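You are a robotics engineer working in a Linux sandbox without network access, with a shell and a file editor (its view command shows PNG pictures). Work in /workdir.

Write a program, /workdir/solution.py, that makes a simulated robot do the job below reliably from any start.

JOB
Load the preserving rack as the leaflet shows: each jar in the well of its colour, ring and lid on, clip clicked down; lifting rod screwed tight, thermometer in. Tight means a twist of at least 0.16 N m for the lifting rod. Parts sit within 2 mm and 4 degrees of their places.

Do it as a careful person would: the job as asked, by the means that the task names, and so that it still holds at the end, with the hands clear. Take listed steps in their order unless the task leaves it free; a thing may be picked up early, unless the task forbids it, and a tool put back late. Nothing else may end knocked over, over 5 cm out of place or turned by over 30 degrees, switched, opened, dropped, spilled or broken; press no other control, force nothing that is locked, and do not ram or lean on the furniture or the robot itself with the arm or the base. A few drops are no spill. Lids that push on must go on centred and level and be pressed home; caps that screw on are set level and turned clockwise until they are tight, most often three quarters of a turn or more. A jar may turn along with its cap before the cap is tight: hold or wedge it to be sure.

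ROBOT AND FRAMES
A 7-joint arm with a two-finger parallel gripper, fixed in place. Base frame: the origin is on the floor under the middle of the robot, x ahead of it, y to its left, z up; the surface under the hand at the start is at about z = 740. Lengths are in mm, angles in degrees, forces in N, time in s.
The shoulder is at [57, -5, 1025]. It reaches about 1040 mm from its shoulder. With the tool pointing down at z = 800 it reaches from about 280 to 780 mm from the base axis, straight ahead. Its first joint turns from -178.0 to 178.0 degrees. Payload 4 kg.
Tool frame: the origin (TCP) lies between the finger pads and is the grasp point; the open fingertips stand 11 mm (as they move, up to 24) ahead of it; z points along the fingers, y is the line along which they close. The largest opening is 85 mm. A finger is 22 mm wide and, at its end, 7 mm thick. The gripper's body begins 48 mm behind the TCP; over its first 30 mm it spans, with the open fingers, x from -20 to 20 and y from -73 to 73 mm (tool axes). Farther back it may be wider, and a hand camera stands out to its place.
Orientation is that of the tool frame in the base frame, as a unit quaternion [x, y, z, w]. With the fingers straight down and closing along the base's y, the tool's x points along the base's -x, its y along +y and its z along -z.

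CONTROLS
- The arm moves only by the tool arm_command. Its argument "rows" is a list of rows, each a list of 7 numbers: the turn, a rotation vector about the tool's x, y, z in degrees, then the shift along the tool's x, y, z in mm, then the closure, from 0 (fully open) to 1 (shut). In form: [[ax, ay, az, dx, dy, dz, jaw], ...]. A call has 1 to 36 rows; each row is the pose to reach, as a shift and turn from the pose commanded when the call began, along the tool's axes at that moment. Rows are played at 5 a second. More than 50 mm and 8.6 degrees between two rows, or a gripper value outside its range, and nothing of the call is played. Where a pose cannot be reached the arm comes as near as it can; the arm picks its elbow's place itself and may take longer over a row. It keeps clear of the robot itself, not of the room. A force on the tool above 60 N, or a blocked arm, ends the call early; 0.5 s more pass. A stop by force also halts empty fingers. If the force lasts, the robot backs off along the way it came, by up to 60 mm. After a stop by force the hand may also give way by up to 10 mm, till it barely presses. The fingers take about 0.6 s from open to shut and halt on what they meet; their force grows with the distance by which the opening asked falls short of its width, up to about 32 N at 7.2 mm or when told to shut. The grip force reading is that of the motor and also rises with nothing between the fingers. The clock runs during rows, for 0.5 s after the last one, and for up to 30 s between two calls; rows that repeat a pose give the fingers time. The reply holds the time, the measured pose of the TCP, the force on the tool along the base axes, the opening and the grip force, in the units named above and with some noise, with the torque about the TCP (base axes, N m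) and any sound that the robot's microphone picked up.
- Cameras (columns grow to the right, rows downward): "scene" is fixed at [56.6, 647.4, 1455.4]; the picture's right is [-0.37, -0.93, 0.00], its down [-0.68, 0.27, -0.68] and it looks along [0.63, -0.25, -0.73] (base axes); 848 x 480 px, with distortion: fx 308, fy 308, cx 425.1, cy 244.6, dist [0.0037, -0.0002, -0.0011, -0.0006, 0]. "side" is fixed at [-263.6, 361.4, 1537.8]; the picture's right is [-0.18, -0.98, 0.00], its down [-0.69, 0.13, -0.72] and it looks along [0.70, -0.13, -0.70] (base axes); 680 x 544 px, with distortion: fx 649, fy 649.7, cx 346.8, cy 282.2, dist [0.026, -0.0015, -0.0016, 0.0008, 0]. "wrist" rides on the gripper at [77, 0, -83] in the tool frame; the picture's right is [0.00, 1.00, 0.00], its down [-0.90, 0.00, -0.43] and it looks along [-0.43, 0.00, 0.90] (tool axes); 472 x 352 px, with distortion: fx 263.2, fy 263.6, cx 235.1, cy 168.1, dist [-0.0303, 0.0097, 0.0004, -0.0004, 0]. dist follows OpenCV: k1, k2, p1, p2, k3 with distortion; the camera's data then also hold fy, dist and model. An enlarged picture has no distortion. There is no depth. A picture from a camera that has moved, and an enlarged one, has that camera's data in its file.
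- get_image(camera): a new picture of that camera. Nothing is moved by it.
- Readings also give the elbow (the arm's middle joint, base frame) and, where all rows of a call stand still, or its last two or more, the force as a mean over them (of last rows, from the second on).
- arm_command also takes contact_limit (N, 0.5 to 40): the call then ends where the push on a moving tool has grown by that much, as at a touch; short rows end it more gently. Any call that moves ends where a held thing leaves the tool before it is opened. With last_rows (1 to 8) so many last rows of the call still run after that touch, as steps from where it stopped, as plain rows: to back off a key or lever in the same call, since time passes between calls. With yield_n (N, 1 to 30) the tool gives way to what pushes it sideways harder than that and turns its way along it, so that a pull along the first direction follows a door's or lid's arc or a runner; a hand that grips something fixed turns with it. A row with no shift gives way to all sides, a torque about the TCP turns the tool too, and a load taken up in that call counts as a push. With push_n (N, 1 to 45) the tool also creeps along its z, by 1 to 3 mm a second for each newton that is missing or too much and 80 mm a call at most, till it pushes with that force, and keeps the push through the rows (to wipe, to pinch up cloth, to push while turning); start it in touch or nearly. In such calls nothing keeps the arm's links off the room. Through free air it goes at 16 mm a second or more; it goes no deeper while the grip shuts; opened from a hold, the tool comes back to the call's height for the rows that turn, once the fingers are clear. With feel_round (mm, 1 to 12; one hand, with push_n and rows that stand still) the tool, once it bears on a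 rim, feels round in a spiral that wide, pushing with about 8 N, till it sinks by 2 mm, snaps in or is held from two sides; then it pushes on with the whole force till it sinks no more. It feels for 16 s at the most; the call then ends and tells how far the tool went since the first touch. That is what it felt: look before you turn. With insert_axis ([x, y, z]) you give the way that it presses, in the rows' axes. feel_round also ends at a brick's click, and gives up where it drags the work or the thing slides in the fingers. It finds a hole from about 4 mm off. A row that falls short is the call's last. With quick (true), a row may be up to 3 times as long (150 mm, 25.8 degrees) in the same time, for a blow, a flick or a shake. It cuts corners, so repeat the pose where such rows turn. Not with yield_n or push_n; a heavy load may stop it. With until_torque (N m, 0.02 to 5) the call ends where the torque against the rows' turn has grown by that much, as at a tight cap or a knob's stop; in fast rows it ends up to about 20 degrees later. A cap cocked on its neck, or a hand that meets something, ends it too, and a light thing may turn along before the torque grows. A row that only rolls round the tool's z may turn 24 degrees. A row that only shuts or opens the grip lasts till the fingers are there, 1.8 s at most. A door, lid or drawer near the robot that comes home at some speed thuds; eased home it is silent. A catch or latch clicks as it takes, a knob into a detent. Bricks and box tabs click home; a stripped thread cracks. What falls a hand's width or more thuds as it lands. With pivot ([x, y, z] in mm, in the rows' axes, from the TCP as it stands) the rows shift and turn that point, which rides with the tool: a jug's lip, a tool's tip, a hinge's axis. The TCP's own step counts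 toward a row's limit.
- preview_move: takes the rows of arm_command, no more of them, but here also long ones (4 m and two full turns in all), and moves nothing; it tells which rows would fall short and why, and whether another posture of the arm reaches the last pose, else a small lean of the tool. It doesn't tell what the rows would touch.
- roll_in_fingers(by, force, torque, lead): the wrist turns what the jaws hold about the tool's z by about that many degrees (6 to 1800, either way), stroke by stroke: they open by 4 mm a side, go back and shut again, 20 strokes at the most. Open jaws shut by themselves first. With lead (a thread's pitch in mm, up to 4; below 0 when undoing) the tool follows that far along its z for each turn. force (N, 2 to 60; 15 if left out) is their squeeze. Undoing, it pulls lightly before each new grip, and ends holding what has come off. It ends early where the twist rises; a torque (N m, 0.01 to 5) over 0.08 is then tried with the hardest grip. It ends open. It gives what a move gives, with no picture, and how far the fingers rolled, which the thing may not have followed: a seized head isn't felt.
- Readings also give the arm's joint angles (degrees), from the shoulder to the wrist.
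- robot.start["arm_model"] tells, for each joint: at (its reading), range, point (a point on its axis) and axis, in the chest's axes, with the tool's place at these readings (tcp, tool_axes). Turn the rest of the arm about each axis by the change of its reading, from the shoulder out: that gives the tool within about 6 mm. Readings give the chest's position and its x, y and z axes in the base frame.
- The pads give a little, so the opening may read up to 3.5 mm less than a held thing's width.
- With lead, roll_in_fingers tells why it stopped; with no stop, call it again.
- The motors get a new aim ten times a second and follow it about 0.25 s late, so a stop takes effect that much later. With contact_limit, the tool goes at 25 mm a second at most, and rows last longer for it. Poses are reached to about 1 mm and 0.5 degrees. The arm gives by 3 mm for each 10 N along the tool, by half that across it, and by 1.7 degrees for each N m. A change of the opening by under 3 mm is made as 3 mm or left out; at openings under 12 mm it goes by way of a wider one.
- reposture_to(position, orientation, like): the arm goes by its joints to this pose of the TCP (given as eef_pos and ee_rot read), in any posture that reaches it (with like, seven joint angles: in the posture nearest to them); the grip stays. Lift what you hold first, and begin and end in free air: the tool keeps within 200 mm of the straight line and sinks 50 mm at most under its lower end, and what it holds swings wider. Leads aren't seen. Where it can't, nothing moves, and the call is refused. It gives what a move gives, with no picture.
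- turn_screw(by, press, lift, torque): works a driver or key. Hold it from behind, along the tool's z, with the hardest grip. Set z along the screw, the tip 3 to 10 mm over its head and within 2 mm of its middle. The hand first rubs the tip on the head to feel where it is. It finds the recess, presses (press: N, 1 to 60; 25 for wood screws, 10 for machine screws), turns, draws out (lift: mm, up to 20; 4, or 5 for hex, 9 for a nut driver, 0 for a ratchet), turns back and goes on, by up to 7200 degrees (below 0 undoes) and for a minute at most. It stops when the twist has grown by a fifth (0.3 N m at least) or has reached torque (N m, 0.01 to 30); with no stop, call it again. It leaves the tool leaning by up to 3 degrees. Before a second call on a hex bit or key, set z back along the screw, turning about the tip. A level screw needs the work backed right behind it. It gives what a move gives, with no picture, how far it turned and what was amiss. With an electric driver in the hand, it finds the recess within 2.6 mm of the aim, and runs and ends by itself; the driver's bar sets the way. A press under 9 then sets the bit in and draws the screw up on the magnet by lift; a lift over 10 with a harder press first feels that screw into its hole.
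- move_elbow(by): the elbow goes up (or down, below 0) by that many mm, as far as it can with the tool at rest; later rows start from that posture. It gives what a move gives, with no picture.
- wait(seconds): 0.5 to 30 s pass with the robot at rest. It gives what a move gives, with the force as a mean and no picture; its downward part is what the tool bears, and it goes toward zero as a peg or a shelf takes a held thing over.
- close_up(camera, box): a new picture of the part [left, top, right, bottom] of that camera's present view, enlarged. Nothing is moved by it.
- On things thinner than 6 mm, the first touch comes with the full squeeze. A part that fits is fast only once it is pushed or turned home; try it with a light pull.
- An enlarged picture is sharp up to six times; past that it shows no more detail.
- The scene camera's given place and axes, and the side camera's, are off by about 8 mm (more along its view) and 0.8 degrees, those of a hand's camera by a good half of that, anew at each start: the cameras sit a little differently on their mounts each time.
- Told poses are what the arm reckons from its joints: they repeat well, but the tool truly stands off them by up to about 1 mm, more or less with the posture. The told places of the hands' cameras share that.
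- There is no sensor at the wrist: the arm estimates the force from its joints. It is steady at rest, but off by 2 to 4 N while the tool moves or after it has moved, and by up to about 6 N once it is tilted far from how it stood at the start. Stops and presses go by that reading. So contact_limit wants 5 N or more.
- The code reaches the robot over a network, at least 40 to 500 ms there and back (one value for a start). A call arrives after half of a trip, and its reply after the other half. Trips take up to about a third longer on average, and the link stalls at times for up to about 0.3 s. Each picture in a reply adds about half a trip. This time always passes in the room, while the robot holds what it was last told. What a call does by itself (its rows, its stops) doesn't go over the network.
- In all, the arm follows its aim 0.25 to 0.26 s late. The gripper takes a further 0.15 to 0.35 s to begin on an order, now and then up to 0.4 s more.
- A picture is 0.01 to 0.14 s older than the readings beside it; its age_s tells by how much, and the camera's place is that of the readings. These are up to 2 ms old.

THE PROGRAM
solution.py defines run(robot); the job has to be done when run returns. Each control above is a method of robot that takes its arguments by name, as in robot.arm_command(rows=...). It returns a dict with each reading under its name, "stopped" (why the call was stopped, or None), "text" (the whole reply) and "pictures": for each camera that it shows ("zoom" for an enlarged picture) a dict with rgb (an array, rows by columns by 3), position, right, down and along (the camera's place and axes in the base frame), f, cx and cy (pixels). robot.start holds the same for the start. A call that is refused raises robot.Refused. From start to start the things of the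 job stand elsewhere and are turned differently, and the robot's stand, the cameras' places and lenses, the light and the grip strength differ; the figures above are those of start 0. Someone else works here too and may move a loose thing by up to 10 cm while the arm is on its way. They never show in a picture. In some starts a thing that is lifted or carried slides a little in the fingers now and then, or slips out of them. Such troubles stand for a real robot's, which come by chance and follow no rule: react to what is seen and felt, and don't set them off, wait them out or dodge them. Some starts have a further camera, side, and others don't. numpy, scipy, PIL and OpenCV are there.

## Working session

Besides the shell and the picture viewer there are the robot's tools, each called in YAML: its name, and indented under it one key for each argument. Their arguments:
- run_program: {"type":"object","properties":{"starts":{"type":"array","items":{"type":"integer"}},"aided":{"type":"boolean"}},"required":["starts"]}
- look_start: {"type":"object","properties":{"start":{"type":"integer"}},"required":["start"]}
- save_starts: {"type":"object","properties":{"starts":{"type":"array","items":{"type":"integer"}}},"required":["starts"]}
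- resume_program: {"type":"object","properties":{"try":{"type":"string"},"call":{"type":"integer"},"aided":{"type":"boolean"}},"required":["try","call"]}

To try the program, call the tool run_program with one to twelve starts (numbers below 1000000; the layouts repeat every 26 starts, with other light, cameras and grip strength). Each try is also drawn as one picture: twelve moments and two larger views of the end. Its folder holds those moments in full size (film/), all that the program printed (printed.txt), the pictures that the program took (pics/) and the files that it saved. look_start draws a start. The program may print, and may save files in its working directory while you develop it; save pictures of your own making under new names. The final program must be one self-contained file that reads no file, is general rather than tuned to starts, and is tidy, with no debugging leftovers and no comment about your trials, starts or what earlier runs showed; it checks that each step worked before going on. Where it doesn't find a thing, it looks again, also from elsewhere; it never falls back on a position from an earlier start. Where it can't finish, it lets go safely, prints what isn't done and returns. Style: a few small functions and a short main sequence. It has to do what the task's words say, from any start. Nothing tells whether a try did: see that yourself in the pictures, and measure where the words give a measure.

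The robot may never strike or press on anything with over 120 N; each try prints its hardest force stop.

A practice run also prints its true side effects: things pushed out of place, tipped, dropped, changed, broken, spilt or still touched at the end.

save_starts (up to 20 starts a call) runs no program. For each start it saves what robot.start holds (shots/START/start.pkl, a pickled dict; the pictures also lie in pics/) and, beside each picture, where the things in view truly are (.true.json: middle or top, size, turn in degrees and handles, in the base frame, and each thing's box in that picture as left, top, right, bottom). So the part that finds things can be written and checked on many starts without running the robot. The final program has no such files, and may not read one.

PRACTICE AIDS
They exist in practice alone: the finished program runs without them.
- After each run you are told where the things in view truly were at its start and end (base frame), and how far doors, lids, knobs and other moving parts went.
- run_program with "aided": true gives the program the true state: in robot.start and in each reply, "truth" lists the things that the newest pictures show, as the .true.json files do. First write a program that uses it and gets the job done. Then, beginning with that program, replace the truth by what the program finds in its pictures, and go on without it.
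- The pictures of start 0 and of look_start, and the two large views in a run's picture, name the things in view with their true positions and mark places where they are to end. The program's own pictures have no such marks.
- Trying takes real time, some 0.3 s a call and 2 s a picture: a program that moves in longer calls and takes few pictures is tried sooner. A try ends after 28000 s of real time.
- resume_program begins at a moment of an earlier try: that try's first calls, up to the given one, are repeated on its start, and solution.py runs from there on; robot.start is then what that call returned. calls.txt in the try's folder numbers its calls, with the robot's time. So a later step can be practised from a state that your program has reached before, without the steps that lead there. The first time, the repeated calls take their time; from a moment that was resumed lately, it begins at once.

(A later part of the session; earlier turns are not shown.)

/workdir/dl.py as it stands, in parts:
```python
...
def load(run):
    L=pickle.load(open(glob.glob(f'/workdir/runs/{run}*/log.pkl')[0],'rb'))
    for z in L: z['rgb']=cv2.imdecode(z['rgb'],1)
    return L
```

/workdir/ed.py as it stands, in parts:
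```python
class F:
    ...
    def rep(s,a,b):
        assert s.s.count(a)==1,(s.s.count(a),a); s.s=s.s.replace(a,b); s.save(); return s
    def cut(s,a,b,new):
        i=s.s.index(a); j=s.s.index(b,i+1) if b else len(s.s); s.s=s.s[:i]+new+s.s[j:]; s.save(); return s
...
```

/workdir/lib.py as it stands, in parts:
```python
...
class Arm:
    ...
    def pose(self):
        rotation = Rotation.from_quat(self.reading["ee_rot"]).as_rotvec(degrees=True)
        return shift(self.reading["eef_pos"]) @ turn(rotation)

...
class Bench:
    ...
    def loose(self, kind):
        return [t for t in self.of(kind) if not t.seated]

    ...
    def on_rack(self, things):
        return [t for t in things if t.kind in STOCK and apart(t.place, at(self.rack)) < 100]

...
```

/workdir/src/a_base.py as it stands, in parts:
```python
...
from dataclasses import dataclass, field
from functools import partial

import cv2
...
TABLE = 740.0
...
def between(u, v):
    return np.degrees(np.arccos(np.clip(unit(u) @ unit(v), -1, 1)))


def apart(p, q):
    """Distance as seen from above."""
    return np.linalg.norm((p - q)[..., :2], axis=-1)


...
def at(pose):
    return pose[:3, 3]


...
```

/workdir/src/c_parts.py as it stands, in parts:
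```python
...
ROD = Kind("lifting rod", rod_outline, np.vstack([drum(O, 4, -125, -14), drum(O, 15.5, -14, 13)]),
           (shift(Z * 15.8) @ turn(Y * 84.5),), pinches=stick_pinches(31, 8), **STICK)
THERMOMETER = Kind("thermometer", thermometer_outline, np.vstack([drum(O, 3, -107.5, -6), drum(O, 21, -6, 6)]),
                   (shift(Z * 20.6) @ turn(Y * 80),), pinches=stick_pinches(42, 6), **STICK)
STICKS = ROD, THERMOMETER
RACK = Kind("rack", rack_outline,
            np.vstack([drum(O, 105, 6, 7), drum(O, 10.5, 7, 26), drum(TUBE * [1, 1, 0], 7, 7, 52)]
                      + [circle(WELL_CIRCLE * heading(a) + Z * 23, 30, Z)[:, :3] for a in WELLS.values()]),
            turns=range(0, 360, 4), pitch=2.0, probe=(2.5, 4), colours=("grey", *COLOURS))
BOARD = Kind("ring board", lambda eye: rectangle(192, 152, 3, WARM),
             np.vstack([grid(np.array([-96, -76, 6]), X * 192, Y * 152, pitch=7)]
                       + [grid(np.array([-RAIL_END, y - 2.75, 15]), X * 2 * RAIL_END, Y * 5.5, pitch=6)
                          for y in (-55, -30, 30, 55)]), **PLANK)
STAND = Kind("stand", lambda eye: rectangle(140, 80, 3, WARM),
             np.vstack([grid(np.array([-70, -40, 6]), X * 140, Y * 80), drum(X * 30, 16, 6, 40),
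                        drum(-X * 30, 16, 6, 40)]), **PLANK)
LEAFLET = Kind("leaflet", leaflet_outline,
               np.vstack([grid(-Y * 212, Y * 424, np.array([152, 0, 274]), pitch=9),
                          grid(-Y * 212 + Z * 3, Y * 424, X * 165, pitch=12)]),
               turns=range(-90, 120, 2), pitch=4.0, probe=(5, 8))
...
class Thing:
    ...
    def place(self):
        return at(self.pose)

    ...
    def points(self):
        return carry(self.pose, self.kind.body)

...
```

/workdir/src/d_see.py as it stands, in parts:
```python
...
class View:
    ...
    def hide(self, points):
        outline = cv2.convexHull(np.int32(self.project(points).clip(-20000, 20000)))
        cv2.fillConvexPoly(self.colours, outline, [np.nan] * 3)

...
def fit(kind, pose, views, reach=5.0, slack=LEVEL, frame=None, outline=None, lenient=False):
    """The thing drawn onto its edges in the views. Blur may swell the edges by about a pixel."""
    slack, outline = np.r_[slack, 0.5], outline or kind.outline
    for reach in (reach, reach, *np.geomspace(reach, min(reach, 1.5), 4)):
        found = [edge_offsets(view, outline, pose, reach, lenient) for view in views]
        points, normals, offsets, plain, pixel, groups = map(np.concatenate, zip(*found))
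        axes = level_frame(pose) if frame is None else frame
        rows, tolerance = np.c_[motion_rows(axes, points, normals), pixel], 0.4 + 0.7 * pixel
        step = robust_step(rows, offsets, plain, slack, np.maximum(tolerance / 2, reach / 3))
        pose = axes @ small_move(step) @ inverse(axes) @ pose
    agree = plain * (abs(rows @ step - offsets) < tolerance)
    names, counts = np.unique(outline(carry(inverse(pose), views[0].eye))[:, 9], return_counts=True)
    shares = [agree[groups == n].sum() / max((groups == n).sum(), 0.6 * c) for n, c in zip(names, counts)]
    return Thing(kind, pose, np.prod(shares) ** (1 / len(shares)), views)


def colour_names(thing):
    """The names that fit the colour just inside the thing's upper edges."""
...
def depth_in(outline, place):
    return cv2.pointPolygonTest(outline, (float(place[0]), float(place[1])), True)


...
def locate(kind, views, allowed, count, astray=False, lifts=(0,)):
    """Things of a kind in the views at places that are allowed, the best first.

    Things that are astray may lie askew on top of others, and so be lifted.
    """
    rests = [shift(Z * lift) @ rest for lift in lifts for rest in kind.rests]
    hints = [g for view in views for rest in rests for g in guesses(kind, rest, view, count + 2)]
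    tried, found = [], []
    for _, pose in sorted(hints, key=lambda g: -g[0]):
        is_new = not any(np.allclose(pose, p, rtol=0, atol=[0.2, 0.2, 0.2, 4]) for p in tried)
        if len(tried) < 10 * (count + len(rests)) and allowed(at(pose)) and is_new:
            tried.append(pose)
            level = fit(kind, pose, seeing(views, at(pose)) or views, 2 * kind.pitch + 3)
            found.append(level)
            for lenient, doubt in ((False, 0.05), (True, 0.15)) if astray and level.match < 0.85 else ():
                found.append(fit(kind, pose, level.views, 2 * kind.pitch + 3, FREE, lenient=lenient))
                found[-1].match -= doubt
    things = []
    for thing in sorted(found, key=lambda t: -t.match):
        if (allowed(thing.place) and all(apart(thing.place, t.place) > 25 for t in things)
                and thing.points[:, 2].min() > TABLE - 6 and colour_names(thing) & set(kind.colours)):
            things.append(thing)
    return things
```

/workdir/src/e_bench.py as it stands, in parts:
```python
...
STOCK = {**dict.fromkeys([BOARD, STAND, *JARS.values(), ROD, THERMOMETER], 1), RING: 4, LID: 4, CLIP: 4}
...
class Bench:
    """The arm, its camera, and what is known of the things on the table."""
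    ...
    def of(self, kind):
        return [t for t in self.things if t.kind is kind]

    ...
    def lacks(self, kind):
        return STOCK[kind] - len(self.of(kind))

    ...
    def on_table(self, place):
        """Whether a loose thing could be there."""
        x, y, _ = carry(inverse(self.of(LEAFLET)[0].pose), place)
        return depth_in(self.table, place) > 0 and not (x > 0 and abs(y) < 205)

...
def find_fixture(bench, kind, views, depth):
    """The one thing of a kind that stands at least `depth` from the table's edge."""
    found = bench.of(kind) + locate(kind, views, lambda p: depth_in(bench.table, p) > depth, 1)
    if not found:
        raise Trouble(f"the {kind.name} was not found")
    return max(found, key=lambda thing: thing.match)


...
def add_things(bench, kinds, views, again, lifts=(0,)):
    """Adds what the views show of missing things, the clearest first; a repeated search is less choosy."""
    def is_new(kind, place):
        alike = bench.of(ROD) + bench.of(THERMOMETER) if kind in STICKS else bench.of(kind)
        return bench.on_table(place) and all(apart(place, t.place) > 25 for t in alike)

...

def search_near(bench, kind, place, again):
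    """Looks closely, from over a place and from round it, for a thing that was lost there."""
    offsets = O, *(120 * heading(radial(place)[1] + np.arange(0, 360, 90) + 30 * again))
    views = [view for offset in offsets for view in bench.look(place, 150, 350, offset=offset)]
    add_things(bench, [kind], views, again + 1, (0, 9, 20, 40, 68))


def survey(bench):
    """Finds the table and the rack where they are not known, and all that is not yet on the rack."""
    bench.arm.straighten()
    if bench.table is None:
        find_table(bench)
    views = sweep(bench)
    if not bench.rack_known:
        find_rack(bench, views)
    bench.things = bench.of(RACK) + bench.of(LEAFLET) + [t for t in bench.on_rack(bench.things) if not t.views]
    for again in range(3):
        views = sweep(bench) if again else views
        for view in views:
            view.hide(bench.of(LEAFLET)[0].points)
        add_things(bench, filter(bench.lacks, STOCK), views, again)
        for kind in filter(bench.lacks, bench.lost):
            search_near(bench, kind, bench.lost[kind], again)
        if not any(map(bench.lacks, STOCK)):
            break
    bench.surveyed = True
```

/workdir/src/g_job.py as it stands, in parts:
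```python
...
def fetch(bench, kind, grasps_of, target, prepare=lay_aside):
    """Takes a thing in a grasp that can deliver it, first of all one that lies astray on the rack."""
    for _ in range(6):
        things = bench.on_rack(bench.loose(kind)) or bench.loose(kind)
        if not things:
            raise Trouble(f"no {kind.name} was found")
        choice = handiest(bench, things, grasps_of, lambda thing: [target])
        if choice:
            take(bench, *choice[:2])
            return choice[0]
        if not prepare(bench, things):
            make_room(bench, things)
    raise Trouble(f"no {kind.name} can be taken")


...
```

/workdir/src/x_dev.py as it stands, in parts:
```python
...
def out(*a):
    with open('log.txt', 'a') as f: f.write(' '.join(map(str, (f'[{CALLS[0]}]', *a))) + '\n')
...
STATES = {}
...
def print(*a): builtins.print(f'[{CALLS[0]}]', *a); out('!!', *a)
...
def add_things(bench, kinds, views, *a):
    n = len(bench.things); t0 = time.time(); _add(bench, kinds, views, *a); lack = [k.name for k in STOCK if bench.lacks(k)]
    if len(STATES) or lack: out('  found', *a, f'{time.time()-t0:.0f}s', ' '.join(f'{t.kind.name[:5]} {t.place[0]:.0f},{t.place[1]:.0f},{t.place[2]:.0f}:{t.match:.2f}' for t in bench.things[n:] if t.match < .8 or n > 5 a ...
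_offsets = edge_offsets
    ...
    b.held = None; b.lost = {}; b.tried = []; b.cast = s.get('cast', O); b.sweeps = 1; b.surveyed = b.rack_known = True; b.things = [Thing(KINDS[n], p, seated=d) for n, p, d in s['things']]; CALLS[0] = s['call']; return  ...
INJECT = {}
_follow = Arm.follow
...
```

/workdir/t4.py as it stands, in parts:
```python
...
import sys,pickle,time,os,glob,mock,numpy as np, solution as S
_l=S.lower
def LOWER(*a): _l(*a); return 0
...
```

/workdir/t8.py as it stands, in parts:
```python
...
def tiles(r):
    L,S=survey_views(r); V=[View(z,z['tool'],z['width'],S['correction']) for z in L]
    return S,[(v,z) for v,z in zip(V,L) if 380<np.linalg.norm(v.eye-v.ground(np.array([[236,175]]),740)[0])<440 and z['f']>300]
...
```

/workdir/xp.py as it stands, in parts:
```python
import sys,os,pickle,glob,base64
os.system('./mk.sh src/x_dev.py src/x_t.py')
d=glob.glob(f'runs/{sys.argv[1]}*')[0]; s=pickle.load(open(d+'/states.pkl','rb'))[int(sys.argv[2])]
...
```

View /workdir/tmp/m.png

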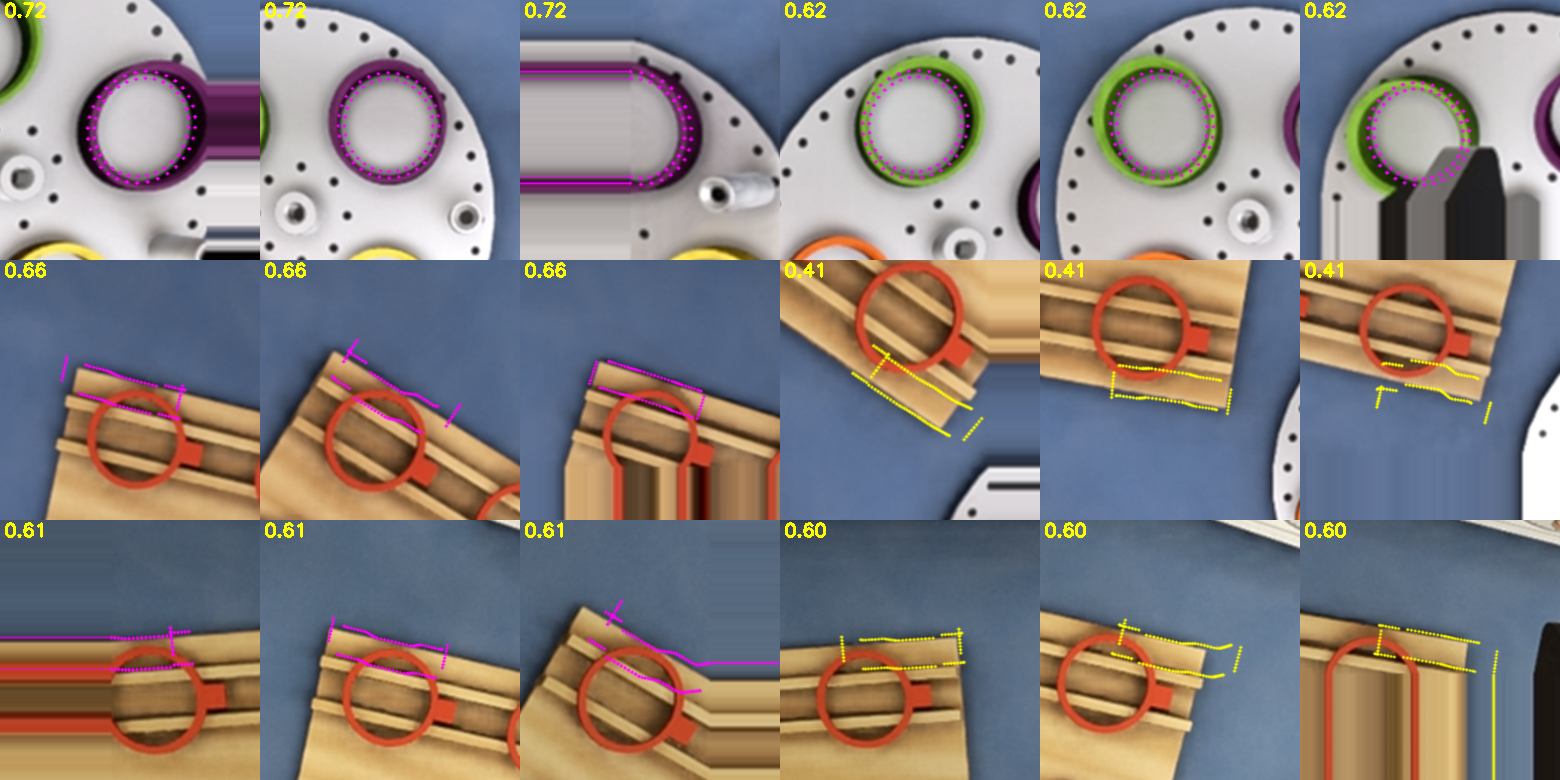

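```bash
cd /workdir; python - <<'E'
from ed import *
F('d_see.py').rep("""    agree = plain * (abs(rows @ step - offsets) < tolerance)
""","""    step[6] = max(step[6], -0.4)
    agree = plain * (abs(rows @ step - offsets) < tolerance)
""").rep("""        if (allowed(thing.place) and all(apart(thing.place, t.place) > 25 for t in things)
                and thing.points[:, 2].min() > TABLE - 6 and colour_names(thing) & set(kind.colours)):""","""        if (all(apart(thing.place, t.place) > 25 for t in things) and allowed(thing)
                and colour_names(thing) & set(kind.colours)):""").rep("and allowed(at(pose)) and is_new:","and is_new and allowed(Thing(kind, pose)):").rep(
"Things of a kind in the views at places that are allowed, the best first.","The allowed things of a kind that the views show, the best first.")
F('e_bench.py').rep("lambda p: depth_in(bench.table, p) > depth, 1)","lambda t: depth_in(bench.table, t.place) > depth, 1)").cut("    def is_new(kind, place):","def search_near",'''    plates = cKDTree(np.vstack([t.points[:, :2] for kind in (RACK, BOARD, STAND) for t in bench.of(kind)]))

    def is_possible(thing):
        alike = bench.of(ROD) + bench.of(THERMOMETER) if thing.kind in STICKS else bench.of(thing.kind)
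        ground = TABLE + 6.5 * (plates.query(thing.points[:, :2])[0] < 5)
        return (bench.on_table(thing.place) and all(apart(thing.place, t.place) > 25 for t in alike)
                and np.mean(thing.points[:, 2] < ground - 4) < 0.1)

    found = [thing for kind in filter(bench.lacks, kinds) for thing in locate(
        kind, views, is_possible, bench.lacks(kind), again > 0 or kind in STICKS, lifts)]
    for thing in sorted(found, key=lambda t: -t.match):
        if thing.match > thing.kind.sure - 0.1 * again and bench.lacks(thing.kind) and is_possible(thing):
            bench.things.append(thing)


''').rep("""        add_things(bench, filter(bench.lacks, STOCK), views, again)
""","""        add_things(bench, (BOARD, STAND), views, again)
        add_things(bench, STOCK, views, again)
""")
F('a_base.py').rep("from functools import partial\n","")
F('x_dev.py').rep("    if len(STATES) or lack: out(","    if (len(STATES) or lack) and kinds != (BOARD, STAND): out(")
E
cat > t20.py <<'E'
"offline: the first survey of a run with the present code; lowest true match and best ghost (also astray) of each kind"
import sys,mock,time,lib; from t8 import *
K={k.name:k for k in (*STOCK,RACK,LEAFLET)}
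G=[K[a[1:]] for a in sys.argv if a[0]=='+']
for r in [a for a in sys.argv[1:] if a[0]!='+']:
    S,T=tiles(r); T=[v for v,z in T]; b=Bench.__new__(Bench); b.table=S['table']
    S0=pickle.load(open(glob.glob(f'runs/{r}*')[0]+'/states.pkl','rb'))[0]
    b.things=[Thing(K[n],p) for n,p,_ in S0['things'] if n in('rack','leaflet')]
    for v in T: v.hide(b.of(LEAFLET)[0].points); v.colours-=S0['cast']
    t0=time.time(); add_things(b,(BOARD,STAND),T,0); add_things(b,STOCK,T,0); s=f'{r} {time.time()-t0:.0f}s'
    for t in b.things:
        if not any(n==t.kind.name and apart(at(p),t.place)<6 and between(p[:3,2],t.pose[:3,2])<12 for n,p,_ in S0['things']): s+=f' ODD({t.kind.name} {t.place.round()} {t.match:.2f})'
    for k in list(STOCK)[2:]:
        s+=f' | {k.name[:3]} '+'LACK'*b.lacks(k)+f'{100*min([t.match for t in b.of(k)],default=0):.0f}'
        if k in G:
            STOCK[k]+=1; n=len(b.things); add_things(b,[k],T,6); STOCK[k]-=1
            if len(b.things)>n: g=b.things.pop(); s+=f'/{100*g.match:.0f}'+'R'*int(apart(g.place,at(b.rack))<100)
    print(s,flush=True)
E
./mk.sh; export OMP_NUM_THREADS=1 OPENBLAS_NUM_THREADS=1; time timeout 570 python t20.py 032_start27 032_start29 032_start34 031_start18 +lid +clip +ring
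```

```text
032_start27 49s | pur 66 | gre 82 | ora 84 | yel 64 | lif 76 | the 87 | rin 75/29R | lid 84/41 | cli 92/37
032_start29 90s | pur 59 | gre 91 | ora 88 | yel 96 | lif 96 | the 90 | rin 91/30R | lid 89/38 | cli 90/37R
032_start34 46s | pur 50 | gre 83 | ora 97 | yel 92 | lif 90 | the 83 | rin 83/27R | lid 84/35 | cli 96/32
031_start18 72s | pur 66 | gre 85 | ora 88 | yel 98 | lif 80 | the 88 | rin 82/28R | lid 91/34 | cli 99/32
real	7m6.739s
user	7m32.218s
sys	2m27.331s
```

```bash
cd /workdir; python -m cProfile -s tottime t20.py 032_start34 2>&1 | head -22 | cut -c1-150
```

```text
032_start34 62s | pur 50 | gre 83 | ora 97 | yel 92 | lif 90 | the 83 | rin 83 | lid 84 | cli 96
         19394341 function calls (19379398 primitive calls) in 63.125 seconds

   Ordered by: internal time

   ncalls  tottime  percall  cumtime  percall filename:lineno(function)
      396   19.879    0.050   46.184    0.117 lib.py:725(guesses)
   961840   11.907    0.000   11.907    0.000 {threshold}
   961840    9.092    0.000    9.092    0.000 {subtract}
    17516    1.577    0.000    1.589    0.000 lib.py:613(project)
     9354    1.208    0.000   11.228    0.001 lib.py:646(edge_offsets)
    17230    0.969    0.000    0.969    0.000 {remap}
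    65038    0.902    0.000    2.986    0.000 numeric.py:1556(cross)
   193357    0.894    0.000    1.304    0.000 _stride_tricks_impl.py:340(_broadcast_to)
   386075    0.888    0.000    0.888    0.000 {method 'reduce' of 'numpy.ufunc' objects}
   390706    0.740    0.000    1.163    0.000 numeric.py:1420(normalize_axis_tuple)
    41697    0.693    0.000    0.929    0.000 lib.py:59(turn)
   205112    0.641    0.000    1.114    0.000 _linalg.py:2623(norm)
     2324    0.566    0.000    4.581    0.002 lib.py:409(clip_outline)
   195114    0.503    0.000    1.885    0.000 numeric.py:1482(moveaxis)
   163031    0.450    0.000    1.358    0.000 lib.py:27(unit)
    60597    0.436    0.000    0.477    0.000 lib.py:78(carry)
```

```bash
cd /workdir; for d in runs/02[4-9]* runs/03[012]*; do awk -v d=${d#runs/} '/approach/{k=$3" "$4} /STEP/{s=$3} /left the tool/{print d, "step",s,k,$1,$3,$4,$5, ($0~/thud/?"thud":"")}' $d/log.txt; done 2>/dev/null
```

```text
025_start3 step 4  [222] [525.2, 373.9, 781.7] 
025_start5 step 7  [257] [337.9, 490.0, 781.2] 
027_start2 step 15 clip polar [620] [593.8, 151.4, 910.5] thud
030_start0 step 14 clip polar [570] [659.2, 86.9, 828.0] 
030_start0 step 14 clip polar [651] [612.0, 75.4, 811.6] 
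030_start10 step 14 clip polar [497] [472.6, -336.0, 823.4] 
031_start11 step 13 clip polar [418] [637.9, -40.4, 809.6] 
031_start11 step 13 clip polar [508] [639.1, 14.9, 908.9] thud
031_start11 step 14 clip polar [805] [669.7, -57.0, 779.7] 
031_start13 step 2 orange jar [159] [317.8, 360.8, 836.9] 
031_start14 step 6 clip polar [240] [315.5, 415.1, 910.4] thud
031_start14 step 6 clip polar [321] [417.2, 357.7, 909.9] 
031_start16 step 3 yellow jar [160] [251.9, 400.3, 860.0] 
031_start16 step 3 yellow jar [266] [553.1, 89.8, 1049.7] thud
031_start19 step 14 clip polar [468] [466.4, -302.1, 802.9] 
031_start19 step 14 clip polar [572] [470.9, -293.7, 837.5] 
032_start14 step 0 purple jar [252] [423.1, 460.3, 849.4] 
032_start22 step 1 green jar [148] [418.9, 127.9, 909.2] thud
032_start23 step 11 lid polar [388] [632.0, 106.2, 844.8] 
032_start26 step 16 lifting rod [591] [471.5, 380.6, 1009.6] thud
032_start32 step 12 lifting rod [458] [703.1, 135.2, 809.5] 
```

```bash
cd /workdir; python - <<'E'
from ed import *
F('g_job.py').rep("""        things = bench.on_rack(bench.loose(kind)) or bench.loose(kind)
""","""        likely = [thing for thing in bench.loose(kind) if thing.match > 0.5]
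        things = bench.on_rack(likely) or likely or bench.loose(kind)
""")
F('x_dev.py').rep("INJECT = {}","INJECT = {'left':5,'jar':.15,'ring':.06,'lid':.12,'clip':.06,'rod':.2,'thermometer':.2}")
E
python dev.py; ./smoke.sh; python t4.py 032_start32 032_start24; python t4.py -v 032_start32:15 | head
```

```text
[3] CRASH KeyError('smoke ok')
STEP 15 seat_clip yellow
approach clip polar [949.  23. 770.  11. -51.  13.] open 0 cost 4.1 t 1
RAKE
approach clip polar [857.  23. 764.  -4. -35.  -7.] open 70.2825905587154 cost 4.8 t 3
Traceback (most recent call last):
  File "/workdir/t4.py", line 23, in <module>
    d=glob.glob(f'/workdir/runs/{r}*')[0]; dry(pickle.load(open(d+'/states.pkl','rb'))[k],int(d.split('start')[1])%26,v,k)
                                           ~~~^^^^^^^^^^^^^^^^^^^^^^^^^^^^^^^^^^^^^^^^^^^^^^^^^^^^^^^^^^^^^^^^^^^^^^^^^^^^
  File "/workdir/t4.py", line 16, in dry
    try: step(b,*a)
         ~~~~^^^^^^
  File "/workdir/solution.py", line 1491, in seat_jar
    jar = fetch(bench, JARS[colour], jar_grasps, in_well(bench, colour, 0))
  File "/workdir/solution.py", line 1459, in fetch
    take(bench, *choice[:2])
    ~~~~^^^^^^^^^^^^^^^^^^^^
  File "/workdir/solution.py", line 1707, in take
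    _take(bench, thing, grasp); out('  width', bench.arm.width)
    ~~~~~^^^^^^^^^^^^^^^^^^^^^
  File "/workdir/solution.py", line 1271, in take
    if arm.line(raised(arm.pose), 10):
       ~~~~~~~~^^^^^^^^^^^^^^^^^^^^^^
  File "/workdir/solution.py", line 267, in line
    return self.follow([start @ shift(at(change) * s) @ turn(turn_of(change) * s)
           ~~~~~~~~~~~^^^^^^^^^^^^^^^^^^^^^^^^^^^^^^^^^^^^^^^^^^^^^^^^^^^^^^^^^^^
                        for s in np.arange(1, count + 1) / count], **limits)
                        ^^^^^^^^^^^^^^^^^^^^^^^^^^^^^^^^^^^^^^^^^^^^^^^^^^^^
  File "/workdir/solution.py", line 1739, in follow
    if p and INJECT['left'] > 0 and RNG[0].random() < p * share:
                                    ^^^^^^^^^^^^^
AttributeError: 'NoneType' object has no attribute 'random'
Traceback (most recent call last):
  File "/workdir/t4.py", line 23, in <module>
    d=glob.glob(f'/workdir/runs/{r}*')[0]; dry(pickle.load(open(d+'/states.pkl','rb'))[k],int(d.split('start')[1])%26,v,k)
                                           ~~~^^^^^^^^^^^^^^^^^^^^^^^^^^^^^^^^^^^^^^^^^^^^^^^^^^^^^^^^^^^^^^^^^^^^^^^^^^^^
  File "/workdir/t4.py", line 16, in dry
    try: step(b,*a)
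         ~~~~^^^^^^
  File "/workdir/solution.py", line 1534, in seat_clip
    clip = fetch(bench, CLIP, hump_grasps, in_well(bench, colour, 63, 90))
  File "/workdir/solution.py", line 1461, in fetch
    if not prepare(bench, things):
           ~~~~~~~^^^^^^^^^^^^^^^
  File "/workdir/solution.py", line 1390, in lay_aside
    return any(move_one(bench, things, *stage) for stage in stages(things[0].kind))
  File "/workdir/solution.py", line 1390, in <genexpr>
    return any(move_one(bench, things, *stage) for stage in stages(things[0].kind))
               ~~~~~~~~^^^^^^^^^^^^^^^^^^^^^^^
  File "/workdir/solution.py", line 1373, in move_one
    take(bench, *choice[:2])
    ~~~~^^^^^^^^^^^^^^^^^^^^
  File "/workdir/solution.py", line 1707, in take
    _take(bench, thing, grasp); out('  width', bench.arm.width)
    ~~~~~^^^^^^^^^^^^^^^^^^^^^
  File "/workdir/solution.py", line 1271, in take
    if arm.line(raised(arm.pose), 10):
       ~~~~~~~~^^^^^^^^^^^^^^^^^^^^^^
  File "/workdir/solution.py", line 267, in line
    return self.follow([start @ shift(at(change) * s) @ turn(turn_of(change) * s)
           ~~~~~~~~~~~^^^^^^^^^^^^^^^^^^^^^^^^^^^^^^^^^^^^^^^^^^^^^^^^^^^^^^^^^^^
  File "/workdir/solution.py", line 1739, in follow
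    if p and INJECT['left'] > 0 and RNG[0].random() < p * share:
                                    ^^^^^^^^^^^^^
AttributeError: 'NoneType' object has no attribute 'random'
```

```bash
cd /workdir; sed -i 's/^_l=S.lower/S.INJECT.clear(); _l=S.lower/' t4.py;  python t4.py 032_start32 032_start24; python t4.py -v 032_start32:15 | head -12
```

```text
RAKE
6 ok 372
24 ok 377
STEP 15 seat_clip yellow
approach clip polar [949.  23. 770.  11. -51.  13.] open 0 cost 4.1 t 1
RAKE
approach clip polar [857.  23. 764.  -4. -35.  -7.] open 70.2825905587154 cost 4.8 t 3
  lower [518.  67. 764. -26. -23. -48.] err [-0. -0. -6.] [-0. -0. -0.]
approach clip polar [530.  68. 763. -45.   1. -91.] open 76 cost 0.0 t 3
  lower [530.  66. 767.  45.   1. -88.] err [-0. -0. -6.] [ 0.  0. -0.]
approach clip polar [530.  67. 794.   0.   0.  -0.] open 32 cost 0.0 t 3
  lower [686.  28. 845.   0.   0. -73.] err [ 0.  0. -6.] [-0.  0. -0.]
STEP 16 seat_rod
approach lifting rod polar [654.  12. 767.  39. -23.  60.] open 47 cost 0.0 t 3
  lower [550.  13. 877. -33. -21. 122.] err [ 0. -0. -6.] [-0. -0.  0.]
```

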